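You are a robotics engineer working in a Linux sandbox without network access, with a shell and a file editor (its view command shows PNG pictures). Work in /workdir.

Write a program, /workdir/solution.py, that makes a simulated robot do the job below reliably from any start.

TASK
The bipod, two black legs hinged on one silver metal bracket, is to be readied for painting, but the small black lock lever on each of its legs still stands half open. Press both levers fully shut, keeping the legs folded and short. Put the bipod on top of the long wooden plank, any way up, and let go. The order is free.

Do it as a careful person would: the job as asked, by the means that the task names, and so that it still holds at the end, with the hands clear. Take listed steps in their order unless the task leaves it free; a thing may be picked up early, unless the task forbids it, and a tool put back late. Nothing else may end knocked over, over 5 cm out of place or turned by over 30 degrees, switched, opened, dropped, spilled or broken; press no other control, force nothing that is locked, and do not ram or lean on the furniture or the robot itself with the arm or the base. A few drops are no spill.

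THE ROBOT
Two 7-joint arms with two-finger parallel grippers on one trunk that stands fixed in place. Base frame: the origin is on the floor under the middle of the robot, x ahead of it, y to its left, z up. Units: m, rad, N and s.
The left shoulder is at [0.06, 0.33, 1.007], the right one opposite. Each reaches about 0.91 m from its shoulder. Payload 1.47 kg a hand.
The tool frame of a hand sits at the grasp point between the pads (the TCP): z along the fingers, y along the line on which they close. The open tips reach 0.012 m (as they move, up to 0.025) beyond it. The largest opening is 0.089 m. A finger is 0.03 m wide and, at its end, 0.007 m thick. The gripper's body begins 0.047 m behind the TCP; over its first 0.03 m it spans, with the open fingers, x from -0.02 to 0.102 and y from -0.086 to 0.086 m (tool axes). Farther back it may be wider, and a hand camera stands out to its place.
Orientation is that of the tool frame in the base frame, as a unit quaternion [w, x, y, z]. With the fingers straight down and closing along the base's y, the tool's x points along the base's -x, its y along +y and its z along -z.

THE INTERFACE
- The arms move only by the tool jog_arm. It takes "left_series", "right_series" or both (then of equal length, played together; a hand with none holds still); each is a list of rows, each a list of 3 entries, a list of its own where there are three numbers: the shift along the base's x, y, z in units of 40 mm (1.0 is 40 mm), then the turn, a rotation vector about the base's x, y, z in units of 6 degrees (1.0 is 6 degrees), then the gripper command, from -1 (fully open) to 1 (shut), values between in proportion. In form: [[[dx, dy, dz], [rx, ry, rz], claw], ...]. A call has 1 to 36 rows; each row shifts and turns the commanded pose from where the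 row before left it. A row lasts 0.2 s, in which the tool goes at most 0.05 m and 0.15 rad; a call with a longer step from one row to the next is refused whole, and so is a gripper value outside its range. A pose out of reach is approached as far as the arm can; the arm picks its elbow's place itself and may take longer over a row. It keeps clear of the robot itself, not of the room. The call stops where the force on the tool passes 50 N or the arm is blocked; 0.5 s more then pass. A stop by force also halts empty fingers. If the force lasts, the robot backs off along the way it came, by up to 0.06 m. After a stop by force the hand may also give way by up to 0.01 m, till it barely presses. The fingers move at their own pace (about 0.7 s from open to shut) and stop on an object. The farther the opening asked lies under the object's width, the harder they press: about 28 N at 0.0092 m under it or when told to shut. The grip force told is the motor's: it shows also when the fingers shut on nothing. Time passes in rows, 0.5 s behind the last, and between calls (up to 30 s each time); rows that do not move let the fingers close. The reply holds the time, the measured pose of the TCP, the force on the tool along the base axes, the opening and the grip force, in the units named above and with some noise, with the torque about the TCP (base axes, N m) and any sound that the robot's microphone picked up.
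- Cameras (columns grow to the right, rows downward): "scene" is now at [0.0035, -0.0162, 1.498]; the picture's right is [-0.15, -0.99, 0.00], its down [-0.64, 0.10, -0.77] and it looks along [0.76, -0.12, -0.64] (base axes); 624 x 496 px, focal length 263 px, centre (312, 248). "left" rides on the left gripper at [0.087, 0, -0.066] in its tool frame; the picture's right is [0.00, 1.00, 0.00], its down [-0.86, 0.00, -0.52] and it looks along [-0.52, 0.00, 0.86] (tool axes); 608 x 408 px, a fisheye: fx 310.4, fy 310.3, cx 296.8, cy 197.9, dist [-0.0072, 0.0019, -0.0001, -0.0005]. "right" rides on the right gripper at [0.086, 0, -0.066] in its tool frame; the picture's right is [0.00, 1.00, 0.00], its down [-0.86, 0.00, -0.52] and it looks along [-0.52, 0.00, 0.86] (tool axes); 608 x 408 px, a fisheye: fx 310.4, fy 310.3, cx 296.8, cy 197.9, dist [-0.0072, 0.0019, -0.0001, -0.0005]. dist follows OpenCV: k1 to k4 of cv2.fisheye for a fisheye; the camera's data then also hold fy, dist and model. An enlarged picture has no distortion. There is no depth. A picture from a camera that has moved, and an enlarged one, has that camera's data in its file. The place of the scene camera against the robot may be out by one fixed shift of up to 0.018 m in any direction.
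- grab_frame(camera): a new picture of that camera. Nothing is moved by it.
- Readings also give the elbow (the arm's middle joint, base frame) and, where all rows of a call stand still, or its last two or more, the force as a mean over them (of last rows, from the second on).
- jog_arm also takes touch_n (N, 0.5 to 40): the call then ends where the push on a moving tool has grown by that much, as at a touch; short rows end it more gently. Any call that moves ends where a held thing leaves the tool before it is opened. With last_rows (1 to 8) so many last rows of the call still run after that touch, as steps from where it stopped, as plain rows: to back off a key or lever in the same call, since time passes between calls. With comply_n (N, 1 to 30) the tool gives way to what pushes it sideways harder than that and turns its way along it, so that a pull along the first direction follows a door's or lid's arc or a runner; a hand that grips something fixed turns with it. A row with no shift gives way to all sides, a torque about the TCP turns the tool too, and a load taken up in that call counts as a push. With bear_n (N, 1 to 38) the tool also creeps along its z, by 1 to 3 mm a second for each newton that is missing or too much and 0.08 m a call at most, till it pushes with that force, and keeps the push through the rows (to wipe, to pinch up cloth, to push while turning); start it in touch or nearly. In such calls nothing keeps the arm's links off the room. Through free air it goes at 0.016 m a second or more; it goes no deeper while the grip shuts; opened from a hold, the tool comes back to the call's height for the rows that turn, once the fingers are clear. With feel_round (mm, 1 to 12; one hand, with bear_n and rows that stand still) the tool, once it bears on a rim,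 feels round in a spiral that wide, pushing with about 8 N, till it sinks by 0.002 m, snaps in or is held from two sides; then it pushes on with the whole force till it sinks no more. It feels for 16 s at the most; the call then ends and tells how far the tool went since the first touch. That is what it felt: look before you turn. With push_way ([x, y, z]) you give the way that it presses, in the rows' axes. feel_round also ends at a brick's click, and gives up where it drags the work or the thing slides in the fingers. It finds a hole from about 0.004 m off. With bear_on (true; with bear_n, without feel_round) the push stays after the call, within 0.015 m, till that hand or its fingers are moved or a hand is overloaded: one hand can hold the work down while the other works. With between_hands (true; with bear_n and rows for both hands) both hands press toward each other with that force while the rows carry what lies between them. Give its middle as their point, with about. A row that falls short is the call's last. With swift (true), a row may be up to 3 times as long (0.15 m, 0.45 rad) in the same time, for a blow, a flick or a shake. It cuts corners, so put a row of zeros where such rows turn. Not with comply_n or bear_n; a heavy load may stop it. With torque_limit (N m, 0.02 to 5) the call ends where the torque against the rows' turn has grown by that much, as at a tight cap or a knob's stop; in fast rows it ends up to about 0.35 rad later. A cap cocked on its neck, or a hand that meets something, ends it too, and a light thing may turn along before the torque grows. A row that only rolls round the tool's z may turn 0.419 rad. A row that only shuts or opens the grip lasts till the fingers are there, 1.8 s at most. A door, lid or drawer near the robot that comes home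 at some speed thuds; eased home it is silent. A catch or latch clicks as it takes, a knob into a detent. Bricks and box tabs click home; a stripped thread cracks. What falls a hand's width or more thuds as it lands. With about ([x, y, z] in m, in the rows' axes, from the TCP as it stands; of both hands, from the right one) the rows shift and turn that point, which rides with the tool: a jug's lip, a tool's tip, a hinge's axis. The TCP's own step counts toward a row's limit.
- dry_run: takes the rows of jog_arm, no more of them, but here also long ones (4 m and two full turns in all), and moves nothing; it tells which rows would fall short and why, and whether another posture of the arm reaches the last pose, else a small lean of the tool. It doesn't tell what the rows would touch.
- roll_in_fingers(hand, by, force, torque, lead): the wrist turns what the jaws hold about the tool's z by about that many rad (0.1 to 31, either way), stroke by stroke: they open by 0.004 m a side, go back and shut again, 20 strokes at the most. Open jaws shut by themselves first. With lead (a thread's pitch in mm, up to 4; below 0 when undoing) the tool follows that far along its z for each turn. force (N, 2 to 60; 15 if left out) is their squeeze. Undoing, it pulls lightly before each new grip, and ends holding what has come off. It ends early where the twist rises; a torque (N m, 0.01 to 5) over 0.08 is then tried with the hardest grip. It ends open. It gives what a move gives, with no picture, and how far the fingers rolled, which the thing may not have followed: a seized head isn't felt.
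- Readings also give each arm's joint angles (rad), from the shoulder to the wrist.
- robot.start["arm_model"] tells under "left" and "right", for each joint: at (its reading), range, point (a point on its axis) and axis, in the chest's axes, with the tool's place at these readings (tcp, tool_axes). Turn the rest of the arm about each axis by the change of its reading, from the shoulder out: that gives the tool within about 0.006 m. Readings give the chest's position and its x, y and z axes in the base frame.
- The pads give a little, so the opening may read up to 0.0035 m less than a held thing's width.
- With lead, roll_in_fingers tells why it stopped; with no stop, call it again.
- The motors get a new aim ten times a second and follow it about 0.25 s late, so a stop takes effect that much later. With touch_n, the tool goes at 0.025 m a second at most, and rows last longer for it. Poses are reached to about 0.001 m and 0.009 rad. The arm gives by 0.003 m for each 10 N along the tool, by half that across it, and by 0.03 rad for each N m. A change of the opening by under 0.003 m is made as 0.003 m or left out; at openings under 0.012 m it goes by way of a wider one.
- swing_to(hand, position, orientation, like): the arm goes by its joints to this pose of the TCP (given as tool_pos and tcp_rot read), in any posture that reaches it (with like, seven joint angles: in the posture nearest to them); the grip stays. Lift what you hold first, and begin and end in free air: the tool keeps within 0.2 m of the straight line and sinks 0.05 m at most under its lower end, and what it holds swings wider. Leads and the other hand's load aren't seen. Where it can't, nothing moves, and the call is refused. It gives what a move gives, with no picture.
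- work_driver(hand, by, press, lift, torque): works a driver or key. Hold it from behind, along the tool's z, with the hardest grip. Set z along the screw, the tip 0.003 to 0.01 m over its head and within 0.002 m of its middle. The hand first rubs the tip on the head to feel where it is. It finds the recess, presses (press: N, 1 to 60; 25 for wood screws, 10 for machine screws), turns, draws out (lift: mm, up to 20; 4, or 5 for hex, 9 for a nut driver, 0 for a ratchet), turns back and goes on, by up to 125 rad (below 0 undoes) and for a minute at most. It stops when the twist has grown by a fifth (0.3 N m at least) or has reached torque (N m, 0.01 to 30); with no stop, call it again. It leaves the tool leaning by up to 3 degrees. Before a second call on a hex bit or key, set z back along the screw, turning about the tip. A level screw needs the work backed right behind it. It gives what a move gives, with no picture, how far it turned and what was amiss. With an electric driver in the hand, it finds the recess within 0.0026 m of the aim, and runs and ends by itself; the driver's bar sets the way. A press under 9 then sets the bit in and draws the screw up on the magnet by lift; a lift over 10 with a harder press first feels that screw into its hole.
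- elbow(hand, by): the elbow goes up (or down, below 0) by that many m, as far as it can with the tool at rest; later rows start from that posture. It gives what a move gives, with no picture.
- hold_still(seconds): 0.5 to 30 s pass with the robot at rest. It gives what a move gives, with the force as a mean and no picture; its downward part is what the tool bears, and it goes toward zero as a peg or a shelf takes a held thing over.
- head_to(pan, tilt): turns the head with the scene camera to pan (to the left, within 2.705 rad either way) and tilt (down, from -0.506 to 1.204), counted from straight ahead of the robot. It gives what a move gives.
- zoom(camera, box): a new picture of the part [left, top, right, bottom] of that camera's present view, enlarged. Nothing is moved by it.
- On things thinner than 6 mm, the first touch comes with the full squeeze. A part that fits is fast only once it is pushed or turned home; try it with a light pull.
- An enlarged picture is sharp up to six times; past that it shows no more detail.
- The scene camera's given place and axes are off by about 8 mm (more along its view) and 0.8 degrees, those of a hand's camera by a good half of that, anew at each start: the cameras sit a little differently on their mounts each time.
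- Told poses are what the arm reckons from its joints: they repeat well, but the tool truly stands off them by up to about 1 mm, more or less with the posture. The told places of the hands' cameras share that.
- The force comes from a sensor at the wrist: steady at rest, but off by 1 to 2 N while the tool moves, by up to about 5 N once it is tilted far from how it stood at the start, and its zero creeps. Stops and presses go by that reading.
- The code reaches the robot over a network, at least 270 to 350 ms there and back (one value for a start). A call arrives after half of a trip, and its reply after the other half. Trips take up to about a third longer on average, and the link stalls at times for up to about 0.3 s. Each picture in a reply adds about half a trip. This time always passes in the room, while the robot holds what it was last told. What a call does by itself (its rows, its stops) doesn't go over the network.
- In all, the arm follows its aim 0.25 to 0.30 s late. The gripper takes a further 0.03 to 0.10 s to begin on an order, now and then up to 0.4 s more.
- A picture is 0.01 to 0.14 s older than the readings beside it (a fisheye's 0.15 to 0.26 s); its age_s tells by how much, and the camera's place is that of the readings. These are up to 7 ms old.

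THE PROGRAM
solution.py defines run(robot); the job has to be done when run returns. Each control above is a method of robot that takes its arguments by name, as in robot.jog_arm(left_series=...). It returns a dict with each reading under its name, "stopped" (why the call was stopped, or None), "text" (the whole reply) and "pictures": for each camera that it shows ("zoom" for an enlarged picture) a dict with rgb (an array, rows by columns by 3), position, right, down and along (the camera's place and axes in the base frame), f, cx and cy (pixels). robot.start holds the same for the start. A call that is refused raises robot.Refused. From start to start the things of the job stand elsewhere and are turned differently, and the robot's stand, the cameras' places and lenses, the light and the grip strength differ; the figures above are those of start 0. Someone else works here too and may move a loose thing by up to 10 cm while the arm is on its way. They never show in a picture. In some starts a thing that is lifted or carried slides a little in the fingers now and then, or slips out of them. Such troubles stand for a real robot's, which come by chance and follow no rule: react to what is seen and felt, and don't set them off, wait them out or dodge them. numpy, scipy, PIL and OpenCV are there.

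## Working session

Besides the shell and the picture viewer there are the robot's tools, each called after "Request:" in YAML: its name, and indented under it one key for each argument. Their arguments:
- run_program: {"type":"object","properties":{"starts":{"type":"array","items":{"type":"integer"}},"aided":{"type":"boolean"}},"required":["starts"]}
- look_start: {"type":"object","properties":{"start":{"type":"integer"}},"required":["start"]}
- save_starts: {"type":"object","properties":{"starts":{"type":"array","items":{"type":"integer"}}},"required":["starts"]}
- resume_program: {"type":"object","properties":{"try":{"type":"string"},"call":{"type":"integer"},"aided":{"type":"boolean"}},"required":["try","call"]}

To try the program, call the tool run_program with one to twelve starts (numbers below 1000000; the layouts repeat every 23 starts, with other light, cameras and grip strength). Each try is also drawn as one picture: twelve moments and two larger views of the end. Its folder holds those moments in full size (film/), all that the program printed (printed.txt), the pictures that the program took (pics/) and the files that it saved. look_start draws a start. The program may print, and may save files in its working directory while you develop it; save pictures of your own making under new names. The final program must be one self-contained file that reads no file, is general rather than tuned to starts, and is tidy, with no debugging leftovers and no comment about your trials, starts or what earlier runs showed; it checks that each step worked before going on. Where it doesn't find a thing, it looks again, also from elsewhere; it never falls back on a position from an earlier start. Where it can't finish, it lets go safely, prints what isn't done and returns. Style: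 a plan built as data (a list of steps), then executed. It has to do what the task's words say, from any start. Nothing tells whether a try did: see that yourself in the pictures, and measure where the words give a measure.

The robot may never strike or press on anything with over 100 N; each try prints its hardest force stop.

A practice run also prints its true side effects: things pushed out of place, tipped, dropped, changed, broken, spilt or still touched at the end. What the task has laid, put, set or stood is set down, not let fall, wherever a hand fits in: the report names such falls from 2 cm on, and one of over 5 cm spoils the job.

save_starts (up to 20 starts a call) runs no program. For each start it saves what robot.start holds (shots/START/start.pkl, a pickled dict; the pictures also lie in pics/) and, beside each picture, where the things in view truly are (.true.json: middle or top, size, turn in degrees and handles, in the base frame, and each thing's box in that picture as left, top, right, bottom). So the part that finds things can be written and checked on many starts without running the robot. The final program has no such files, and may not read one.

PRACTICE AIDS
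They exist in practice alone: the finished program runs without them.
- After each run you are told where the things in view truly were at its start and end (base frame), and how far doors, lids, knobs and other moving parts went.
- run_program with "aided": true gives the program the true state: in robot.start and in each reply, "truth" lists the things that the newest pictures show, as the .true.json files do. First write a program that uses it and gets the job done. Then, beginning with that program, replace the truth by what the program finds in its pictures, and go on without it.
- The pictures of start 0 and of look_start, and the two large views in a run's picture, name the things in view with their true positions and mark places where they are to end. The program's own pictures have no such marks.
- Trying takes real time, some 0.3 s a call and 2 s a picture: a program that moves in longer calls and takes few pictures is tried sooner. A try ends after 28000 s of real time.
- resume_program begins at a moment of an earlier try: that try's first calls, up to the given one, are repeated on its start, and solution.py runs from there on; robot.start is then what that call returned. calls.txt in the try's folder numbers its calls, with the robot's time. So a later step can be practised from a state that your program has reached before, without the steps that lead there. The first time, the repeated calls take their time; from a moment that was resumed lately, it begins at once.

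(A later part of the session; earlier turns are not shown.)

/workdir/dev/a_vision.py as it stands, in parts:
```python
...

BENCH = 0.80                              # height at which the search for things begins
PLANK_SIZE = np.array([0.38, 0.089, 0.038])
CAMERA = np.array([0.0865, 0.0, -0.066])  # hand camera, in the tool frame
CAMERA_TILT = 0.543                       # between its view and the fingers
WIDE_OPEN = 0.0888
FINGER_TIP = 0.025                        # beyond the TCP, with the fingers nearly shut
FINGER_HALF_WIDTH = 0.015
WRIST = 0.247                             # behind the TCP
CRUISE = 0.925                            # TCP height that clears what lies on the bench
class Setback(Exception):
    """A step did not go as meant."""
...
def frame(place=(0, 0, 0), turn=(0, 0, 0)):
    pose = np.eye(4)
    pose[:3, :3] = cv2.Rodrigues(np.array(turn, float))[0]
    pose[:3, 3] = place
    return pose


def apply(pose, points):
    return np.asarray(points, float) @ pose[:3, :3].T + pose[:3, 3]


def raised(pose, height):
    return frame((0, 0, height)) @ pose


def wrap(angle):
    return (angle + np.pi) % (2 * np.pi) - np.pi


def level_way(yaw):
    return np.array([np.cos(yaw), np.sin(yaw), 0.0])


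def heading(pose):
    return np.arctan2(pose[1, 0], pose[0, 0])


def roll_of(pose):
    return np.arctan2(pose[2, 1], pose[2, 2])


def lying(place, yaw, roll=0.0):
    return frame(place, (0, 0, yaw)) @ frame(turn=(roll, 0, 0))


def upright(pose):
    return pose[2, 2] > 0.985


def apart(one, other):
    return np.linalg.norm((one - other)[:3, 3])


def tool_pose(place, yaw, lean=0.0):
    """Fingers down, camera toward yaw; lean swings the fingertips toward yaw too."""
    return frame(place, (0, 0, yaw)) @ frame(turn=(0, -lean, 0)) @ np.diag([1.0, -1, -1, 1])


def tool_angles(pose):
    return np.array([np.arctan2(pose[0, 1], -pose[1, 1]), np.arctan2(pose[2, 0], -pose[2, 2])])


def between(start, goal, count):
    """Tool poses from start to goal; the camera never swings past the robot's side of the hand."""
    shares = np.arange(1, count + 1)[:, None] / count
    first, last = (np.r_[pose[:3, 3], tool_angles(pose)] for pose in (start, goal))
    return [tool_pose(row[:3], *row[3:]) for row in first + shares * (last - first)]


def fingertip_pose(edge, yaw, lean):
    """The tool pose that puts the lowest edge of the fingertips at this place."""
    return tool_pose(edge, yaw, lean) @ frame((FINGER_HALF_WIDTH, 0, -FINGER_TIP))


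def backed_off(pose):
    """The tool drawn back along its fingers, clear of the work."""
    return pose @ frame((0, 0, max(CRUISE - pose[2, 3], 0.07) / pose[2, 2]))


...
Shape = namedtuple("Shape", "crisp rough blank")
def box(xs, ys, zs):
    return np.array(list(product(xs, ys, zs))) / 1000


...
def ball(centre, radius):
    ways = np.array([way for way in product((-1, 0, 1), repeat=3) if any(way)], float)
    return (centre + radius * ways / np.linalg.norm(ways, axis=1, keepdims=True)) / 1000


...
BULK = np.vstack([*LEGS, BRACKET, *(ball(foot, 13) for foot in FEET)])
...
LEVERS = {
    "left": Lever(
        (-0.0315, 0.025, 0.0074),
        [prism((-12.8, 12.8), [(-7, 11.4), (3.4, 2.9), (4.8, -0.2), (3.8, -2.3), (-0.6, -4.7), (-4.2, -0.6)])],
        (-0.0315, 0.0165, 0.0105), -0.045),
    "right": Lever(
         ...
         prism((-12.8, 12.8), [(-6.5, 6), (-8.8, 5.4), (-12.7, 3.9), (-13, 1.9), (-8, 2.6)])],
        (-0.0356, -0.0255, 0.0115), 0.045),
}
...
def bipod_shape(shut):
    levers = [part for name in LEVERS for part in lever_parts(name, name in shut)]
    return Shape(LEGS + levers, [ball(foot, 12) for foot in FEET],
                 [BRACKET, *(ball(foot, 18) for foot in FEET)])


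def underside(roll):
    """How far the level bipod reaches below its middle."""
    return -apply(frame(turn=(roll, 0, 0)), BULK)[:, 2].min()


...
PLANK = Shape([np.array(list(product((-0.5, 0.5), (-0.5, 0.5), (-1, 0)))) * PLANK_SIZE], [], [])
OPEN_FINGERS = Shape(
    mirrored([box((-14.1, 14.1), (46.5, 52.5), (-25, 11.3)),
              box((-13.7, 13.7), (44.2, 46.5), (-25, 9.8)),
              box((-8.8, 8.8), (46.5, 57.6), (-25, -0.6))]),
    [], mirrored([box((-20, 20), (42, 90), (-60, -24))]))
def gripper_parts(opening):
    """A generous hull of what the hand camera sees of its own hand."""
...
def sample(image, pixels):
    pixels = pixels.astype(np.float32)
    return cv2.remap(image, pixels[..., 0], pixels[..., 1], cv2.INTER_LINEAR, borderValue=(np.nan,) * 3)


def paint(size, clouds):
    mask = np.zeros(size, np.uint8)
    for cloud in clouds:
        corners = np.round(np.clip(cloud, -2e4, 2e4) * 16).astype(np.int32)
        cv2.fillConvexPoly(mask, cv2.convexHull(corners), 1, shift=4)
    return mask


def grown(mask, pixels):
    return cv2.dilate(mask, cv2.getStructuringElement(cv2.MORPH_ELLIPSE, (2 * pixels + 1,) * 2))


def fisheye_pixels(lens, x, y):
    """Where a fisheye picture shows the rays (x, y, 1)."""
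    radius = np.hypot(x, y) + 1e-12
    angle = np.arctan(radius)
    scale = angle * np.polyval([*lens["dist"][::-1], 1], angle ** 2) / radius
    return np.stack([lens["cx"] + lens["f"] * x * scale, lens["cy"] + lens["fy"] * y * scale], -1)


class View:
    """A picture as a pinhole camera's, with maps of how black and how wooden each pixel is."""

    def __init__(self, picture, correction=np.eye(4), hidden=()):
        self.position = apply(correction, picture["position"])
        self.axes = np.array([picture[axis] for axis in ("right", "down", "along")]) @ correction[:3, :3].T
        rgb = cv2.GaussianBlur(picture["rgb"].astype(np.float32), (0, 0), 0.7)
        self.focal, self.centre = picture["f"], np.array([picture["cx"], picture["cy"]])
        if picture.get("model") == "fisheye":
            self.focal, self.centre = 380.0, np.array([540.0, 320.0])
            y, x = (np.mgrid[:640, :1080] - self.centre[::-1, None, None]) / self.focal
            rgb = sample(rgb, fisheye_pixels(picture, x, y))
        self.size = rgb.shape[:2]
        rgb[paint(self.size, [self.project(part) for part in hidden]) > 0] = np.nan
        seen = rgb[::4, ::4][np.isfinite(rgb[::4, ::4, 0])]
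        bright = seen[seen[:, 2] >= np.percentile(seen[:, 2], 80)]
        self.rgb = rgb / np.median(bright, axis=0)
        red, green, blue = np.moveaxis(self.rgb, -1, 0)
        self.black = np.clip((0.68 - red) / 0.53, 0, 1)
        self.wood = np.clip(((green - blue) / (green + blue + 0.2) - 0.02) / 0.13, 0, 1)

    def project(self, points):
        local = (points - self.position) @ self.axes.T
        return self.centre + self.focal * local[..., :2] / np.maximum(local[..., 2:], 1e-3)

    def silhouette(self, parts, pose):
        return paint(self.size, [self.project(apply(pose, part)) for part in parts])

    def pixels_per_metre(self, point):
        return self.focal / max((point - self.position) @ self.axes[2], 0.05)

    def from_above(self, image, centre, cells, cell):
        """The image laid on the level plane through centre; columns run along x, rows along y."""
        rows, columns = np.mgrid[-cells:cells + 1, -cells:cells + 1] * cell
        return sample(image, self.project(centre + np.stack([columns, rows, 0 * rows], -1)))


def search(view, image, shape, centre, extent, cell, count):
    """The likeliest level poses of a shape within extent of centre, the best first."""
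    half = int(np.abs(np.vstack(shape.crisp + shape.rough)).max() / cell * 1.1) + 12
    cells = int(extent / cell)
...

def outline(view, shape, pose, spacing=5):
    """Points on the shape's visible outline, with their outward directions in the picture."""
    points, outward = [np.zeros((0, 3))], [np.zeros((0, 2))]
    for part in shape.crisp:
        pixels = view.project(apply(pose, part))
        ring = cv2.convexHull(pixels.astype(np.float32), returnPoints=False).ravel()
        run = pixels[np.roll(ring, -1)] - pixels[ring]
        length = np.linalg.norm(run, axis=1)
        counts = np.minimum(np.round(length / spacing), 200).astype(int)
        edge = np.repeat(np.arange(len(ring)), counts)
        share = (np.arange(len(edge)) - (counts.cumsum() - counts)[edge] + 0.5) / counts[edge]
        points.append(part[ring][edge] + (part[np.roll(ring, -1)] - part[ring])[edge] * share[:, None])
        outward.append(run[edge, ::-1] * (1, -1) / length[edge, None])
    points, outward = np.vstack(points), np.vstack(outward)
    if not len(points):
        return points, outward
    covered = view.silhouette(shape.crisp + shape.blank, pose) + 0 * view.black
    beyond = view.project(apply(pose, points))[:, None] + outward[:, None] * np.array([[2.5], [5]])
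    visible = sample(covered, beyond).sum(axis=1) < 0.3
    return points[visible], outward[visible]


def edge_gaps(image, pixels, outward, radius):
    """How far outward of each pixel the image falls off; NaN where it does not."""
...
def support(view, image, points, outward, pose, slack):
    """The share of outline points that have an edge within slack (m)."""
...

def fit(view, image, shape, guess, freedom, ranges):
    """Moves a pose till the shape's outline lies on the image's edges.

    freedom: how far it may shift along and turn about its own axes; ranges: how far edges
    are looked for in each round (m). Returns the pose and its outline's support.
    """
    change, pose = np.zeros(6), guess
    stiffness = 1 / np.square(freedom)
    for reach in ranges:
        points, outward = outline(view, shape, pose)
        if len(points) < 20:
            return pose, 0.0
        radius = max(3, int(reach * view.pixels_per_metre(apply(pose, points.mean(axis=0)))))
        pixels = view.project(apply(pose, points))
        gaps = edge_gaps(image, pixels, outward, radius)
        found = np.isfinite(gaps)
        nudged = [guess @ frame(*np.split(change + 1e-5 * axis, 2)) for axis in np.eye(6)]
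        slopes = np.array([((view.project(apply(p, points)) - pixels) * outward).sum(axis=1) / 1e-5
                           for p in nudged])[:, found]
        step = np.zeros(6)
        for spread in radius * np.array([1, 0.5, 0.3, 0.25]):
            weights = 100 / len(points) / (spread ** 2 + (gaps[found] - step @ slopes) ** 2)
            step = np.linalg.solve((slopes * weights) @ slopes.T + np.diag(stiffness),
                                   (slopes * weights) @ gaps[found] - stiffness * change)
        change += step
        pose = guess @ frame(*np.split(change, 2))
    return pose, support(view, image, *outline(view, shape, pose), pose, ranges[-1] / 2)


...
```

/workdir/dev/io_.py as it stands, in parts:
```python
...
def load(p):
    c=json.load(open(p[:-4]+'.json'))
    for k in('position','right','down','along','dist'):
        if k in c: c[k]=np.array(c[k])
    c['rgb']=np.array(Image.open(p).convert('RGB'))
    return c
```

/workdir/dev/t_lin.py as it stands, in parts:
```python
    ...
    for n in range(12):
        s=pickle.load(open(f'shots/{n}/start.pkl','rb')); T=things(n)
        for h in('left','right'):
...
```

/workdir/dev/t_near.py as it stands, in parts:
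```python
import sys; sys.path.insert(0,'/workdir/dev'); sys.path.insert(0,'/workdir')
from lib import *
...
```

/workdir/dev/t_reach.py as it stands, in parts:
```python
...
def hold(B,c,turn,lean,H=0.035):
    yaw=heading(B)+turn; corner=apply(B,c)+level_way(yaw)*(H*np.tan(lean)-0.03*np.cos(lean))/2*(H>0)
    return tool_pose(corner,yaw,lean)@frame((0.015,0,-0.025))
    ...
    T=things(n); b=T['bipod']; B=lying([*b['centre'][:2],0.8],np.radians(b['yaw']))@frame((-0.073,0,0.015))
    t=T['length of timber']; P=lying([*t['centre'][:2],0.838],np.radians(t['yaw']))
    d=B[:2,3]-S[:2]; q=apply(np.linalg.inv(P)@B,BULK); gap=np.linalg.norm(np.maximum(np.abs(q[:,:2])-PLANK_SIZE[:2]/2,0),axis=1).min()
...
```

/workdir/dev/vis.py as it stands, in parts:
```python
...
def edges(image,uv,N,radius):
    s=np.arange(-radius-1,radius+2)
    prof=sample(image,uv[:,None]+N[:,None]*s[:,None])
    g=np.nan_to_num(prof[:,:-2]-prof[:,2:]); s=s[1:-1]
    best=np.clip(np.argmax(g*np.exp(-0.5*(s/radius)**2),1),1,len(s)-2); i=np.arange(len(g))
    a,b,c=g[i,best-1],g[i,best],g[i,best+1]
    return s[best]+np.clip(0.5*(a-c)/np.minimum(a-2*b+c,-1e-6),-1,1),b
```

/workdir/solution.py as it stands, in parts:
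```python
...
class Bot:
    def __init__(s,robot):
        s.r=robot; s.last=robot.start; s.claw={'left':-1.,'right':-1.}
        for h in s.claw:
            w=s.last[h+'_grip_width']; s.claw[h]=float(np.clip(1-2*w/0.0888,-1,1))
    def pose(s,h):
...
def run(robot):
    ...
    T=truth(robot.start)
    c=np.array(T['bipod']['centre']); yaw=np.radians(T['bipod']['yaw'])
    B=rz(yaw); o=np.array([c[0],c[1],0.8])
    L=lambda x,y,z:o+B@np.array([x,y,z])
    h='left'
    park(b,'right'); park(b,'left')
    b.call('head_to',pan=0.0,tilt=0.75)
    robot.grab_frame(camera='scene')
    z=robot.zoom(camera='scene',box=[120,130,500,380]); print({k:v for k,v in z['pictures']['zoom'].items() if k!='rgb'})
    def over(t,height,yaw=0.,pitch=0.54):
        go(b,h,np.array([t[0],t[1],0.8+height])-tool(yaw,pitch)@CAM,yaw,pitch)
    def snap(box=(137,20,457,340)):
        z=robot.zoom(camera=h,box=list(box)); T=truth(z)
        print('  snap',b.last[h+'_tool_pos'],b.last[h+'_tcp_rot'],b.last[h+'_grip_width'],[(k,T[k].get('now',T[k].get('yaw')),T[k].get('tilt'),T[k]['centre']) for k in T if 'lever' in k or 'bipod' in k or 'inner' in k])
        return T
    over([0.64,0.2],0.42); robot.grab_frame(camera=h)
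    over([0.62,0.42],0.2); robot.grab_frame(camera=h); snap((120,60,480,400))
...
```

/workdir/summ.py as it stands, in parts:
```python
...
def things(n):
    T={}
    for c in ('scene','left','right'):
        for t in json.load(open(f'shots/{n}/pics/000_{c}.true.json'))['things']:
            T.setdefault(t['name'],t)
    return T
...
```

```bash
cd /workdir && python3 - <<'E'
s=open('dev/a_vision.py').read()
a=s.index('class View:'); b=s.index('def outline(')
s=s[:a]+'''class View:
    """A picture as a pinhole camera's, with maps of how black and how wooden each pixel is."""

    def __init__(self, picture, correction=np.eye(4), hidden=()):
        self.picture = picture
        self.position = apply(correction, picture["position"])
        self.axes = np.array([picture[axis] for axis in ("right", "down", "along")]) @ correction[:3, :3].T
        rgb = cv2.GaussianBlur(picture["rgb"].astype(np.float32), (0, 0), 0.7)
        self.focal, self.centre = picture["f"], np.array([picture["cx"], picture["cy"]])
        self.fisheye = picture.get("model") == "fisheye"
        if self.fisheye:
            self.focal, self.centre = 380.0, np.array([540.0, 320.0])
            y, x = (np.mgrid[:640, :1080] - self.centre[::-1, None, None]) / self.focal
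            rgb = sample(rgb, fisheye_pixels(picture, x, y))
        self.size = rgb.shape[:2]
        rgb[paint(self.size, [self.project(part) for part in hidden]) > 0] = np.nan
        seen = rgb[::4, ::4][np.isfinite(rgb[::4, ::4, 0])]
        bright = seen[seen[:, 2] >= np.percentile(seen[:, 2], 80)]
        self.rgb = rgb / np.median(bright, axis=0)
        red, green, blue = np.moveaxis(self.rgb, -1, 0)
        self.black = np.clip((0.68 - red) / 0.53, 0, 1)
        self.wood = np.clip(((green - blue) / (green + blue + 0.2) - 0.02) / 0.13, 0, 1)

    def project(self, points):
        local = (points - self.position) @ self.axes.T
        return self.centre + self.focal * local[..., :2] / np.maximum(local[..., 2:], 1e-3)

    def silhouette(self, parts, pose):
        return paint(self.size, [self.project(apply(pose, part)) for part in parts])

    def pixels_per_metre(self, point):
        return self.focal / max((point - self.position) @ self.axes[2], 0.05)

    def from_above(self, image, centre, cells, cell):
        """The image laid on the level plane through centre; columns run along x, rows along y."""
        rows, columns = np.mgrid[-cells:cells + 1, -cells:cells + 1] * cell
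        return sample(image, self.project(centre + np.stack([columns, rows, 0 * rows], -1)))

    def box_around(self, points):
        """A square of the camera's own picture that holds these points, as far as it can."""
        pixels = self.project(points)
        if self.fisheye:
            pixels = fisheye_pixels(self.picture, *((pixels - self.centre) / self.focal).T)
        limit = np.array(self.picture["rgb"].shape[1::-1])
        half = np.clip(0.6 * np.ptp(pixels, axis=0).max(), 60, 180)
        middle = np.clip((pixels.min(axis=0) + pixels.max(axis=0)) / 2, half, limit - half)
        return [int(edge) for edge in (*(middle - half), *(middle + half))]


def search(view, image, shape, rest, extent, cell, count):
    """The likeliest poses of a shape that is shifted (within extent) and turned from rest."""
    centre = rest[:3, 3]
    half = int(np.abs(np.vstack(shape.crisp + shape.rough)).max() / cell * 1.1) + 12
    cells = int(extent / cell)
    evidence = np.nan_to_num(2 * view.from_above(image, centre, cells + half, cell) - 1)
    slant = (centre - view.position)[:2] / (view.position[2] - centre[2])
    yaws = np.radians(np.arange(0, 360, 6))

    def stamp(parts, yaw):
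        turned = [apply(lying((0, 0, 0), yaw, roll_of(rest)), part) for part in parts]
        return paint((2 * half + 1,) * 2, [(p[:, :2] + p[:, 2:] * slant) / cell + half for p in turned])

    scores = []
    for yaw in yaws:
        inside = stamp(shape.crisp + shape.rough, yaw)
        whole = inside | stamp(shape.blank, yaw)
        around = grown(whole, 5) - whole
        pattern = (inside / inside.sum() - around / around.sum()).astype(np.float32)
        scores.append(cv2.matchTemplate(evidence, pattern, cv2.TM_CCORR))
    rows, columns = np.mgrid[-cells:cells + 1, -cells:cells + 1] * cell
    scores = np.array(scores) - 0.02 * np.hypot(rows, columns) / extent
    poses = []
    for _ in range(count):
        turn, row, column = np.unravel_index(scores.argmax(), scores.shape)
        shift = np.array([columns[row, column], rows[row, column], 0])
        poses.append(lying(centre + shift, yaws[turn], roll_of(rest)))
        alike = np.abs(wrap(yaws - yaws[turn])) < 1.6
        scores[alike[:, None, None] & (np.hypot(columns - shift[0], rows - shift[1]) < 0.06)] = -9
    return poses


'''+s[b:]
a=s.index('def fit('); 
s=s[:a]+'''Fit = namedtuple("Fit", "pose support")


def fit(view, image, shape, guess, freedom, ranges):
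    """Moves a pose till the shape's outline lies on the image's edges.

    freedom: how far it may shift along and turn about its own axes; ranges: how far edges
    are looked for in each round (m).
    """
    change, pose = np.zeros(6), guess
    stiffness = 1 / np.square(freedom)
    for reach in ranges:
        points, outward = outline(view, shape, pose)
        if len(points) < 20:
            return Fit(pose, 0.0)
        radius = max(3, int(reach * view.pixels_per_metre(apply(pose, points.mean(axis=0)))))
        pixels = view.project(apply(pose, points))
        gaps = edge_gaps(image, pixels, outward, radius)
        found = np.isfinite(gaps)
        nudged = [guess @ frame(*np.split(change + 1e-5 * axis, 2)) for axis in np.eye(6)]
        slopes = np.array([((view.project(apply(p, points)) - pixels) * outward).sum(axis=1) / 1e-5
                           for p in nudged])[:, found]
        step = np.zeros(6)
        for spread in radius * np.array([1, 0.5, 0.3, 0.25]):
            weights = 100 / len(points) / (spread ** 2 + (gaps[found] - step @ slopes) ** 2)
            step = np.linalg.solve((slopes * weights) @ slopes.T + np.diag(stiffness),
                                   (slopes * weights) @ gaps[found] - stiffness * change)
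        change += step
        pose = guess @ frame(*np.split(change, 2))
    return Fit(pose, support(view, image, *outline(view, shape, pose), pose, ranges[-1] / 2))


def ranked(fits):
    return sorted(fits, key=lambda result: -result.support)


def fit_fingers(view, tool):
    """The shift, in the tool frame, by which the camera misplaces its own open fingers."""
    shape = Shape(*([part - CAMERA for part in parts] for parts in OPEN_FINGERS))
    guesses = [tool @ frame(CAMERA + (0, y, z)) for y, z in product((0, -0.007, 0.007), (0, -0.008, 0.008))]
    best = ranked(fit(view, view.black, shape, guess, [0.008] * 3 + [0.006] * 3,
                      (0.007, 0.005, 0.003, 0.002, 0.001, 0.001)) for guess in guesses)[0]
    return Fit(np.linalg.inv(tool) @ best.pose @ frame(-CAMERA), best.support)


def fit_plank(view, guess, height_freedom=0.0002):
    return fit(view, view.wood, PLANK, guess, (0.03, 0.03, height_freedom, 0.002, 0.002, 0.2),
               (0.025, 0.015, 0.008, 0.006, 0.006))


def spot_plank(view, near, extent):
    rest = frame((*near[:2], PLANK_TOP))
    return ranked(fit_plank(view, guess) for guess in search(view, view.wood, PLANK, rest, extent, 0.005, 4))


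def fit_bipod(view, shape, guess, level):
    freedom = (0.02, 0.02, 0.0002, 0.005, 0.005, 0.2) if level else (0.02, 0.015, 0.015, 0.3, 0.15, 0.2)
    return fit(view, view.black, shape, guess, freedom, (0.008, 0.006, 0.004, 0.003, 0.002, 0.002))


def spot_bipod(view, shape, near, extent, rolls):
    """Rough fits of the bipod on the bench or the plank, lying in any of these ways."""
    rests = [lying((*near[:2], height + underside(roll)), 0, roll)
             for height in (BENCH, PLANK_TOP) for roll in rolls]
    cell = max(0.0025, extent / 125)
    return ranked(fit_bipod(view, shape, guess, level=len(rolls) == 1)
                  for rest in rests for guess in search(view, view.black, shape, rest, extent, cell, 3))


def lever_evidence(view, pose, name, shut):
    """The support for the stretch of outline that shows only with the lever in this state."""
    this, other = (bipod_shape({name} if state else ()) for state in (shut, not shut))
    points, outward = outline(view, this, pose, spacing=2)
    others = view.project(apply(pose, outline(view, other, pose, spacing=1)[0]))
    gaps = np.linalg.norm(view.project(apply(pose, points))[:, None] - others, axis=2).min(axis=1, initial=1e3)
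    telling = gaps > 0.0015 * view.pixels_per_metre(apply(pose, LEVERS[name].hinge))
    return support(view, view.black, points[telling], outward[telling], pose, 0.0007)


class Room:
    """How much free bench lies round each place near the bipod."""

    CELL, CELLS = 0.004, 110

    def __init__(self, view, bipod, plank):
        self.centre = np.array([*bipod[:2, 3], BENCH])
        top = np.nan_to_num(view.from_above(view.rgb, self.centre, self.CELLS, self.CELL))
        contrast = cv2.morphologyEx(top, cv2.MORPH_GRADIENT, np.ones((3, 3))).max(axis=2)
        own = view.from_above(view.silhouette([BULK], bipod).astype(np.float32), self.centre, self.CELLS, self.CELL)
        free = ((contrast < 0.08) & (top.min(axis=2) > 0.6)) | (grown((own > 0).astype(np.uint8), 5) > 0)
        free &= paint(free.shape, [self.cell_of(apply(plank, PLANK.crisp[0]))]) == 0
        patches = cv2.connectedComponents(free.astype(np.uint8), connectivity=4)[1]
        bench = free & (patches == patches[self.CELLS, self.CELLS])
        self.clearance = cv2.distanceTransform(bench.astype(np.uint8), cv2.DIST_L2, 5) * self.CELL

    def cell_of(self, points):
        return (points - self.centre)[:, :2] / self.CELL + self.CELLS

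    def round(self, bipod):
        """The least free distance from the bipod's long axis."""
        axis = apply(bipod, np.linspace((-0.075, 0, 0), (0.075, 0, 0), 11))
        return np.nan_to_num(sample(self.clearance, self.cell_of(axis)[None])).min()
'''
s=s.replace('''BENCH = 0.80                              # height at which the search for things begins
PLANK_SIZE = np.array([0.38, 0.089, 0.038])
''','''BENCH = 0.80                              # height of the bench top
PLANK_SIZE = np.array([0.38, 0.089, 0.038])
PLANK_TOP = BENCH + PLANK_SIZE[2]
''')
s=s.replace("(-0.0315, 0.0165, 0.0105), -0.045)","(-0.0315, 0.0165, 0.0105), -0.06)").replace("(-0.0356, -0.0255, 0.0115), 0.045)","(-0.0356, -0.0255, 0.0115), 0.06)")
open('dev/a_vision.py','w').write(s)
E
cat > dev/b_motion.py <<'E'


# ---------------------------------------------------------------- the robot

def snap(robot, camera, box=None):
    if box is None:
        return robot.grab_frame(camera=camera)["pictures"][camera]
    return robot.zoom(camera=camera, box=box)["pictures"]["zoom"]


class Arm:
    """One arm with its gripper and hand camera."""

    def __init__(self, robot, side):
        self.robot, self.side, self.reading = robot, side, robot.start
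        outward = 1 if side == "left" else -1
        self.shoulder = np.array([0.06, 0.33 * outward, 1.007])
        self.rest = tool_pose((0.33, 0.55 * outward, 1.08), 0.3 * outward)
        self.claw = -1.0
        self.parked = False
        self.loaded = False
        self.clicked = False
        self.camera_error = None

    def read(self, name):
        return self.reading[f"{self.side}_{name}"]

    @property
    def pose(self):
        pose = frame(self.read("tool_pos"))
        pose[:3, :3] = Rotation.from_quat(np.roll(self.read("tcp_rot"), -1)).as_matrix()
        return pose

    def bearing(self, place):
        return np.arctan2(*(place[:2] - self.shoulder[:2])[::-1])

    def reaches(self, *poses, spare=0.0):
        """Whether the arm takes these tool poses with ease, elbow up."""
        for pose in poses:
            way = pose[:3, 2]
            wrist = pose[:3, 3] - WRIST * way - self.shoulder
            stretch = np.hypot(wrist @ way, np.linalg.norm(wrist - wrist @ way * way) - 0.076)
            yaw, lean = tool_angles(pose)
            twist = abs(yaw - self.bearing(pose[:3, 3]))
            if stretch > 0.632 - spare or twist > 2.1 - 1.3 * lean - 5 * spare or np.linalg.norm(wrist) < 0.3:
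                return False
        return True

    def jog(self, rows, **options):
        """Plays (shift, turn) rows; tells whether they were stopped."""
        self.parked = False
        series = [[(shift / 0.04).tolist(), (np.degrees(turn) / 6).tolist(), self.claw] for shift, turn in rows]
        for first in range(0, len(series), 36):
            self.reading = self.robot.jog_arm(**{f"{self.side}_series": series[first:first + 36]}, **options)
            self.clicked |= "click" in self.reading["text"]
            if self.reading["stopped"]:
                return True
        return False

    def rows_through(self, goals, stride):
        poses = [self.pose]
        for goal in goals:
            swing = np.linalg.norm(tool_angles(goal) - tool_angles(poses[-1]))
            poses += between(poses[-1], goal, int(max(apart(goal, poses[-1]) / stride, swing / 0.1)) + 1)
        return [((after - before)[:3, 3], Rotation.from_matrix(after[:3, :3] @ before[:3, :3].T).as_rotvec())
                for before, after in zip(poses, poses[1:])]

    def move(self, *goals, stride=0.03):
        """Goes through free air and checks that it has arrived."""
        for course in (goals, goals[-1:]):
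            if self.jog(self.rows_through(course, stride) + [(np.zeros(3), np.zeros(3))]):
                raise Setback(f"the {self.side} arm was {self.reading['stopped']}")
            if apart(self.pose, goals[-1]) < 0.004 and np.abs(self.pose - goals[-1]).max() < 0.03:
                return
        raise Setback(f"the {self.side} arm fell short")

    def feel(self, *goals, stride=0.0015):
        """Goes slowly and stops at a touch; tells whether there was one."""
        return self.jog(self.rows_through(goals, stride), touch_n=4)

    def travel(self, goal):
        """Goes over whatever lies on the bench, and arrives with the fingers wide open."""
        if self.pose[2, 3] < CRUISE - 0.01:
            self.move(backed_off(self.pose))
        self.aim_fingers(WIDE_OPEN)
        self.move(goal)

    def aim_fingers(self, opening):
        """Sets the opening that the fingers take up during the next move."""
        self.claw = float(1 - 2 * opening / WIDE_OPEN)

    def grip(self, opening):
        self.aim_fingers(opening)
        self.jog([(np.zeros(3), np.zeros(3))])

    def check_load(self):
        if self.read("grip_width") < 0.01:
            raise Setback("the bipod is not in the fingers")

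    def set_down(self):
        """Lowers the load till it rests on something, lets go and draws back."""
        if self.read("grip_width") >= 0.01:
            lowest = fingertip_pose((0, 0, BENCH - 0.002), *tool_angles(self.pose))
            self.feel(raised(self.pose, lowest[2, 3] - self.pose[2, 3]))
            self.grip(min(self.read("grip_width") + 0.02, WIDE_OPEN))
        self.loaded = False
        self.move(backed_off(self.pose))

    def park(self):
        if self.parked:
            return
        if self.pose[2, 3] < 1.03:
            place = self.pose[:3, 3] - 0.1 * level_way(self.bearing(self.pose[:3, 3]))
            self.travel(tool_pose((*place[:2], 1.05), *tool_angles(self.pose)))
        self.reading = self.robot.swing_to(
            hand=self.side, position=self.rest[:3, 3].tolist(), like=[0, -0.3, 0, 1.9, 0, 1.5, 0],
            orientation=np.roll(Rotation.from_matrix(self.rest[:3, :3]).as_quat(), 1).tolist())
        if apart(self.pose, self.rest) > 0.02:
            raise Setback(f"the {self.side} arm did not get out of the way")
        self.parked = True

    def gauge_camera(self):
        """Measures, on the open fingers, how the camera sits on its mount."""
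        self.grip(WIDE_OPEN)
        fingers = fit_fingers(View(snap(self.robot, self.side, [110, 48, 490, 408])), self.pose)
        if fingers.support > 0.85:
            self.camera_error = fingers.pose

    def view(self, box=None):
        tool = self.pose
        return View(snap(self.robot, self.side, box), tool @ np.linalg.inv(tool @ self.camera_error),
                    [apply(tool, part) for part in gripper_parts(self.read("grip_width"))])

    def hull(self):
        """Convex parts that enclose the hand with its load, and the arm."""
        joints = np.array([apply(self.pose, (0, 0, -WRIST)), self.read("elbow"), self.shoulder]) * 1000
        return [apply(self.pose, box((-45, 115), (-85, 85), (-250, -45))),
                apply(self.pose, box((-25, 25), (-50, 50), (-50, 25))),
                *(np.vstack([ball(one, 80), ball(other, 80)]) for one, other in zip(joints, joints[1:]))]


# ---------------------------------------------------------------- planning

# point: on the bipod; the fingers go in just over it, and up to depth beyond;
# turns: of the hand against the bipod's heading.
Hold = namedtuple("Hold", "point depth turns opening cost")
HOLDS = [
    Hold((0.013, 0, 0), 0.032, (0, np.pi), 0.056, 0.0),           # across the legs
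    Hold((0.067, 0.02, -0.002), 0, (-np.pi / 2,), 0.07, 1.5),     # the left wing, edge to edge
    Hold((0.067, -0.02, -0.002), 0, (np.pi / 2,), 0.07, 1.5),     # the right wing, edge to edge
    Hold((0.067, 0, 0), 0.032, (0, np.pi), 0.076, 2.0),           # across the bracket
    Hold((-0.033, 0, 0), 0.032, (0, np.pi), 0.076, 3.0),          # across the collars
]
LEANS = np.radians([0, 15, 25, 35, 45])
LIFT = 0.01                               # between the carried bipod and what it passes over


def lowest_point(bipod):
    return apply(bipod, BULK)[:, 2].min()


class Grasp(namedtuple("Grasp", "arm hold turn lean")):
    """A way for one arm to take the bipod."""

    @property
    def cost(self):
        return self.hold.cost + (self.lean / 0.5) ** 2

    def pose(self, bipod):
        aim = apply(bipod, self.hold.point) + (0, 0, 0.015)
        room = aim[2] - lowest_point(bipod) - 0.004 - FINGER_HALF_WIDTH * np.sin(self.lean)
        depth = min(self.hold.depth, room / np.cos(self.lean))
        return tool_pose(aim, heading(bipod) + self.turn, self.lean) @ frame((0, 0, depth - FINGER_TIP))


class Press(namedtuple("Press", "arm name turn lean")):
    """A way for one arm to shut a lever with its closed fingertips."""

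    def pose(self, bipod):
        yaw = heading(bipod) + self.turn
        return fingertip_pose(apply(bipod, LEVERS[self.name].press) - 0.006 * level_way(yaw), yaw, self.lean)

    def viewpoint(self, bipod):
        return frame(LEVERS[self.name].view * bipod[:3, 1]) @ backed_off(self.pose(bipod))


def clears_plank(tool, opening, plank):
    points = [(x, side * (opening / 2 + thickness), z) for x in (-0.015, 0, 0.015) for side in (-1, 1)
              for z, thickness in ((0.025, 0.007), (0.013, 0.0135), (0, 0.014), (-0.013, 0.02), (-0.026, 0.024))]
    local = apply(np.linalg.inv(plank) @ tool, points)
    inside = (np.abs(local[:, :2]) < PLANK_SIZE[:2] / 2 + 0.004).all(axis=1) & (local[:, 2] < 0.001)
    return not inside.any()


def grasps(arms, bipod, plank):
    """The grasps that are in reach and clear of the plank, the best first."""
    options = [Grasp(arm, hold, turn, lean) for arm in arms for hold in HOLDS for turn in hold.turns
               for lean in LEANS if hold.depth or upright(bipod)]
    poses = [option.pose(bipod) for option in options]
    return sorted((option for option, pose in zip(options, poses)
                   if option.arm.reaches(pose, backed_off(pose)) and clears_plank(pose, option.hold.opening, plank)),
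                  key=lambda option: option.cost)


def plan_press(arms, bipod, plank, name, spare=0.0):
    if not upright(bipod):
        return None
    for lean, arm, turn in product(LEANS[:3], arms, (0, np.pi)):
        press = Press(arm, name, turn, lean)
        pose = press.pose(bipod)
        if (arm.reaches(pose, raised(pose, 0.02), press.viewpoint(bipod), spare=spare)
                and clears_plank(pose, 0, plank)):
            return press
    return None


def put(bipod, place, yaw):
    """The bipod, turned level to this heading, with its lowest point as high as place."""
    above = np.array([0, 0, bipod[2, 3] - lowest_point(bipod)])
    return frame(place + above, (0, 0, yaw - heading(bipod))) @ frame(-bipod[:3, 3]) @ bipod


def can_carry(grasp, bipod, goal):
    start, end = grasp.pose(bipod), grasp.pose(goal)
    return (grasp.arm.reaches(end, backed_off(end))
            and grasp.arm.reaches(*between(raised(start, PLANK_TOP - lowest_point(bipod)), end, 5), spare=-0.005))


def plan_laying(options, bipod, plank):
    """The best grasp and goal for laying the bipod along the plank's middle, or None."""
    goals = [(abs(along) * 15, put(bipod, apply(plank, (along, 0, 0)), heading(plank) + turn))
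             for along in np.linspace(-0.075, 0.075, 7) for turn in (0, np.pi)]
    pairs = sorted(product(options, goals), key=lambda pair: pair[0].cost + pair[1][0])
    return next(((grasp, goal) for grasp, (_, goal) in pairs if can_carry(grasp, bipod, goal)), None)


def plan_shift(arms, bipod, plank, room, levers):
    """A grasp and the nearest free place from which the rest of the job is in easy reach, or None."""
    options = grasps(arms, bipod, plank)
    steps = np.arange(-0.3, 0.301, 0.025)
    motions = sorted(product(steps, steps, np.radians(np.arange(-120, 121, 20))),
                     key=lambda motion: np.hypot(*motion[:2]) + 0.08 * abs(motion[2]))
    for dx, dy, turn in motions:
        goal = put(bipod, np.array([bipod[0, 3] + dx, bipod[1, 3] + dy, BENCH]), heading(bipod) + turn)
        if room.round(goal) < 0.06 or not all(plan_press(arms, goal, plank, name, 0.015) for name in levers):
            continue
        grasp = next((option for option in options if can_carry(option, bipod, goal)), None)
        if grasp and plan_laying(grasps(arms, goal, plank), goal, plank):
            return grasp, goal
    return None


def lies_on(bipod, plank):
    points = apply(np.linalg.inv(plank) @ bipod, BULK)
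    return (abs(points[:, 2].min()) < 0.01 and abs(bipod[2, 0]) < 0.12
            and (np.abs(points[:, :2]) < PLANK_SIZE[:2] / 2 + 0.004).all())


# ---------------------------------------------------------------- the job

WORK_AREA = np.array([0.75, 0.05, BENCH])
HEAD_POSES = [(0.0, 0.75), (0.5, 0.7), (-0.5, 0.7)]
SWEEP = [np.array([x, y, BENCH]) for x, y in product((0.58, 0.8), (0.45, 0.22, 0, -0.22, -0.45))]
ROLLS = (0, np.pi, 1.83, -1.83)           # on the bracket's base, upside down, on either wing


class Job:
    """What is known of the things, and the actions on them."""

    def __init__(self, robot):
        self.robot = robot
        self.arms = [Arm(robot, side) for side in ("left", "right")]
        self.head_error = np.eye(4)
        self.plank = self.bipod = None
        self.last_seen = {}
        self.shut = set()

    # ---- states

    def cameras_gauged(self):
        return all(arm.camera_error is not None for arm in self.arms)

    def plank_found(self):
        return self.plank is not None

    def bipod_found(self):
        return self.bipod is not None

    def open_levers(self):
        return [name for name in LEVERS if name not in self.shut]

    def levers_in_reach(self):
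        return all(plan_press(self.arms, self.bipod, self.plank, name) for name in self.open_levers())

    def lever_shut(self, name):
        return name in self.shut

    def laying(self):
        return plan_laying(grasps(self.arms, self.bipod, self.plank), self.bipod, self.plank)

    def plank_in_reach(self):
        return self.bipod_on_plank() or self.laying() is not None

    def bipod_on_plank(self):
        return lies_on(self.bipod, self.plank)

    def hands_clear(self):
        return all(arm.parked for arm in self.arms)

    # ---- looking

    def bring(self, arm, pose):
        for other in self.arms:
            if other is not arm:
                other.park()
        arm.travel(pose)

    def look_down_on(self, place, distance):
        """Points the nearer hand's camera at a place; returns that arm, or None if it is too far."""
        arm = min(self.arms, key=lambda arm: np.linalg.norm(place - arm.shoulder))
        sight = CAMERA + distance * np.array([-np.sin(CAMERA_TILT), 0, np.cos(CAMERA_TILT)])
        for lean in np.radians([20, 30, 40, 50, 60, 10, 0]):
            pose = tool_pose(place, arm.bearing(place), lean) @ frame(-sight)
            if arm.reaches(pose):
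                self.bring(arm, pose)
                return arm
        return None

    def scene_view(self, points, hidden=()):
        wide = View(snap(self.robot, "scene"), self.head_error)
        return View(snap(self.robot, "scene", wide.box_around(points)), self.head_error, hidden)

    def leads(self, name, spot):
        """Places where a thing may be: its last one, what the head shows, then all over the bench."""
        if name in self.last_seen:
            yield self.last_seen[name]
        for pan, tilt in HEAD_POSES:
            self.withdraw()
            self.robot.head_to(pan=pan, tilt=tilt)
            middle = apply(lying((0, 0, 0), pan), WORK_AREA)
            fits = spot(self.scene_view(middle + box((-250, 250), (-400, 400), (0,))), middle, 0.5)
            self.robot.head_to(pan=HEAD_POSES[0][0], tilt=HEAD_POSES[0][1]) if pan else None
            yield from (result.pose[:3, 3] for result in fits[:3])
        yield from SWEEP

    def track_down(self, name, spot, sight, distance):
        """Follows the leads till a hand camera has the thing squarely in view."""
        for place in self.leads(name, spot):
            for _ in range(3):
                arm = self.look_down_on(place, distance)
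                pose = sight(arm, place) if arm else None
                if pose is None:
                    break
                offset, place = np.linalg.norm(pose[:2, 3] - place[:2]), pose[:3, 3]
                if offset < 0.05:
                    self.last_seen[name] = place
                    return pose
        raise Setback(f"the {name} is not to be seen")

    def sight_plank(self, arm, near):
        best = spot_plank(arm.view(), near, 0.2)[0]
        return best.pose if best.support > 0.7 else None

    def sight_bipod(self, arm, near):
        """The bipod's pose and a close view of it, or twice None."""
        wide, shape = arm.view(), bipod_shape(self.shut)
        for rolls, needed in ((ROLLS[:1], 0.8), (ROLLS, 0.65)):
            rough = spot_bipod(wide, shape, near, 0.14, rolls)
            close = arm.view(wide.box_around(apply(rough[0].pose, BULK)))
            best = ranked(fit_bipod(close, shape, guess.pose, level=len(rolls) == 1) for guess in rough[:8])[0]
            if best.support > needed:
                return best.pose, close
        return None, None

    def confirm_bipod(self, arm):
        """Checks from close by that the bipod lies where it was, and returns that view."""
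        pose, view = self.sight_bipod(arm, self.bipod[:3, 3])
        if pose is None:
            raise Setback("the bipod is not to be seen where it was")
        moved = apart(pose, self.bipod) > 0.015 or abs(wrap(heading(pose) - heading(self.bipod))) > 0.2
        self.bipod, self.last_seen["bipod"] = pose, pose[:3, 3]
        if moved:
            raise Setback("the bipod is no longer where it was")
        return view

    def plank_under(self, arm, held):
        """Where the head camera shows the plank while the arm holds the bipod over it."""
        hidden = arm.hull() + [apply(held, 1.15 * BULK)]
        view = self.scene_view(apply(self.plank, box((-250, 250), (-150, 150), (0,))), hidden)
        same, best = fit_plank(view, self.plank), spot_plank(view, self.plank[:3, 3], 0.15)[0]
        return best.pose if best.support > max(same.support + 0.1, 0.6) else same.pose

    # ---- actions

    def gauge_cameras(self):
        for arm in self.arms:
            arm.gauge_camera()
            arm.park()
        if not self.cameras_gauged():
            raise Setback("a hand camera does not show its fingers well")

    def find_plank(self):
        self.plank = self.track_down("plank", spot_plank, self.sight_plank, 0.42)
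        hidden = [part for arm in self.arms for part in arm.hull()]
        seen = fit_plank(self.scene_view(apply(self.plank, PLANK.crisp[0]), hidden), self.plank, 0.01)
        if seen.support > 0.7:
            self.head_error = self.plank @ np.linalg.inv(seen.pose) @ self.head_error

    def find_bipod(self):
        def spot(view, near, extent):
            return spot_bipod(view, bipod_shape(self.shut), near, extent, ROLLS[:1])

        self.bipod = self.track_down("bipod", spot, lambda arm, near: self.sight_bipod(arm, near)[0], 0.23)

    def shut_lever(self, name):
        press = plan_press(self.arms, self.bipod, self.plank, name)
        arm = press.arm
        self.bring(arm, press.viewpoint(self.bipod))
        self.confirm_bipod(arm)
        pose = press.pose(self.bipod)
        arm.aim_fingers(0)
        arm.move(backed_off(raised(pose, 0.018)))
        if arm.feel(raised(pose, 0.018), stride=0.005):
            raise Setback("the fingers met something over the lever")
        arm.clicked = False
        arm.feel(pose)
        arm.move(raised(pose, 0.018))
        arm.travel(press.viewpoint(self.bipod))
        view = self.confirm_bipod(arm)
        shut, still_open = (lever_evidence(view, self.bipod, name, state) for state in (True, False))
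        if shut - still_open < (0 if arm.clicked else 0.4):
            raise Setback(f"the {name} lever still stands open")
        self.shut.add(name)

    def pick_up(self, grasp, height):
        """Takes the bipod and lifts it clear of this height; returns its pose against the hand."""
        arm = grasp.arm
        self.bring(arm, backed_off(grasp.pose(self.bipod)))
        self.confirm_bipod(arm)
        pose = grasp.pose(self.bipod)
        arm.aim_fingers(grasp.hold.opening)
        arm.move(backed_off(pose))
        arm.feel(pose, stride=0.004)
        if apart(arm.pose, pose) > 0.005:
            raise Setback("the fingers met something on their way to the bipod")
        arm.loaded = True
        arm.grip(0)
        arm.check_load()
        self.carry(arm, raised(pose, max(height - lowest_point(self.bipod), 0) + LIFT))
        return np.linalg.inv(pose) @ self.bipod

    def carry(self, arm, pose):
        arm.move(pose, stride=0.02)
        arm.check_load()

    def let_go(self, arm, in_hand):
        self.last_seen["bipod"] = (arm.pose @ in_hand)[:3, 3]
        arm.set_down()
        self.bipod = None

    def shift_bipod(self):
        """Puts the bipod where the rest of the job is in easy reach."""
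        middle = self.bipod[:3, 3]
        arm = self.look_down_on(middle - 0.12 * level_way(np.arctan2(middle[1], middle[0])), 0.42)
        room = Room(arm.view(), self.bipod, self.plank) if arm else None
        plan = room and plan_shift(self.arms, self.bipod, self.plank, room, self.open_levers())
        if not plan:
            raise Setback("there is no way to bring the bipod to a better place")
        grasp, goal = plan
        in_hand = np.linalg.inv(grasp.pose(self.bipod)) @ self.bipod
        way = between(grasp.pose(self.bipod), grasp.pose(goal), 12)
        free = min(room.round(pose @ in_hand) for pose in way) > 0.03 and lowest_point(self.bipod) < BENCH + 0.01
        height = BENCH if free else PLANK_TOP
        in_hand = self.pick_up(grasp, height)
        self.carry(grasp.arm, raised(grasp.pose(goal), height - BENCH + LIFT))
        self.let_go(grasp.arm, in_hand)

    def lay_on_plank(self):
        grasp, goal = self.laying()
        in_hand = self.pick_up(grasp, PLANK_TOP)
        for _ in range(3):
            self.carry(grasp.arm, raised(grasp.pose(goal), LIFT))
            self.plank = self.plank_under(grasp.arm, grasp.arm.pose @ in_hand)
            self.last_seen["plank"] = self.plank[:3, 3]
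            if lies_on(goal, self.plank):
                break
            plan = plan_laying([grasp], self.bipod, self.plank)
            if plan is None:
                self.carry(grasp.arm, raised(grasp.pose(self.bipod), PLANK_SIZE[2] + LIFT))
                break
            goal = plan[1]
        self.let_go(grasp.arm, in_hand)
        self.plank = None

    def withdraw(self):
        for arm in self.arms:
            arm.park()

    def recover(self):
        """Sets down what a hand may hold, and doubts where the things are."""
        self.plank = self.bipod = None
        for arm in self.arms:
            if arm.loaded:
                self.last_seen["bipod"] = np.array([*arm.pose[:2, 3], BENCH])
                arm.set_down()


# ---------------------------------------------------------------- the plan

Step = namedtuple("Step", "goal done action setbacks")
PLAN = [
    Step("gauge the hand cameras", Job.cameras_gauged, Job.gauge_cameras, 2),
    Step("find the plank", Job.plank_found, Job.find_plank, 2),
    Step("find the bipod", Job.bipod_found, Job.find_bipod, 2),
    Step("bring the levers within reach", Job.levers_in_reach, Job.shift_bipod, 5),
    *(Step(f"shut the {name} lever", partial(Job.lever_shut, name=name), partial(Job.shut_lever, name=name), 5)
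      for name in LEVERS),
    Step("bring the bipod within reach of the plank", Job.plank_in_reach, Job.shift_bipod, 5),
    Step("lay the bipod on the plank", Job.bipod_on_plank, Job.lay_on_plank, 6),
    Step("take the hands away", Job.hands_clear, Job.withdraw, 3),
]
MOST_ROUNDS = 70


def attempt(robot, action):
    """Runs an action; tells whether it went as meant."""
    try:
        action()
    except (Setback, robot.Refused) as trouble:
        print(f"Setback: {trouble}")
        return False
    return True


def run(robot):
    """Always works on the first step whose goal does not hold, till none is left."""
    job, setbacks = Job(robot), Counter()
    for _ in range(MOST_ROUNDS):
        step = next((step for step in PLAN if not step.done(job)), None)
        if step is None:
            print("Done: both levers are shut and the bipod lies on the plank.")
            return
        if setbacks[step.goal] >= step.setbacks:
            break
        print(f"Step: {step.goal}")
        if not attempt(robot, partial(step.action, job)):
            setbacks[step.goal] += 1
            attempt(robot, job.recover)
    attempt(robot, job.recover)
    attempt(robot, job.withdraw)
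    print("Not done: " + "; ".join(later.goal for later in PLAN[PLAN.index(step):-1]))
E
cat > dev/c_debug.py <<'E'


# ======== development only
_truth = {}
def _note(r):
    t = r.get('truth') if isinstance(r, dict) else None
    if isinstance(t, dict): t = t.get('things', t)
    for a in t or []: _truth[a['name']] = a
def _fmt(p):
    return '(%.3f %.3f %.3f yaw %.0f roll %.0f pitch %.0f)' % (*p[:3, 3], np.degrees(heading(p)), np.degrees(roll_of(p)), np.degrees(np.arcsin(p[2, 0])))
def _tfmt(p):
    return '(%.3f %.3f %.3f yaw %.0f lean %.0f)' % (*p[:3, 3], *np.degrees(tool_angles(p)))
def _state():
    return ' '.join('%s=%s' % (''.join(w[0] for w in k.split()), v.get('now')) for k, v in sorted(_truth.items()) if 'now' in v)
_snap = snap
def snap(robot, camera, box=None):
    r = robot.grab_frame(camera=camera) if box is None else robot.zoom(camera=camera, box=box)
    _note(r); return r['pictures'][camera if box is None else 'zoom']
_jog = Arm.jog
def jog(self, rows, **o):
    r = _jog(self, rows, **o)
    extra = [l[:160] for l in self.reading['text'].split('\n') if 'hear' in l or 'reach' in l]
    print('    t%.0f %s %d rows -> %s w %.4f F %s q %s %s %s' % (self.reading['time'], self.side[0], len(rows), _tfmt(self.pose), self.read('grip_width'), self.read('contact_force'), np.round(self.read('joint angles'), 1).tolist(), (self.reading['stopped'] or '')[:90], extra or ''))
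    return r
Arm.jog = jog
_ff = fit_fingers
def fit_fingers(v, t):
    r = _ff(v, t); print('  fingers %.2f' % r.support, ((apply(r.pose, CAMERA) - CAMERA) * 1000).round(1)); return r
_rk = ranked
def ranked(f):
    r = _rk(f)
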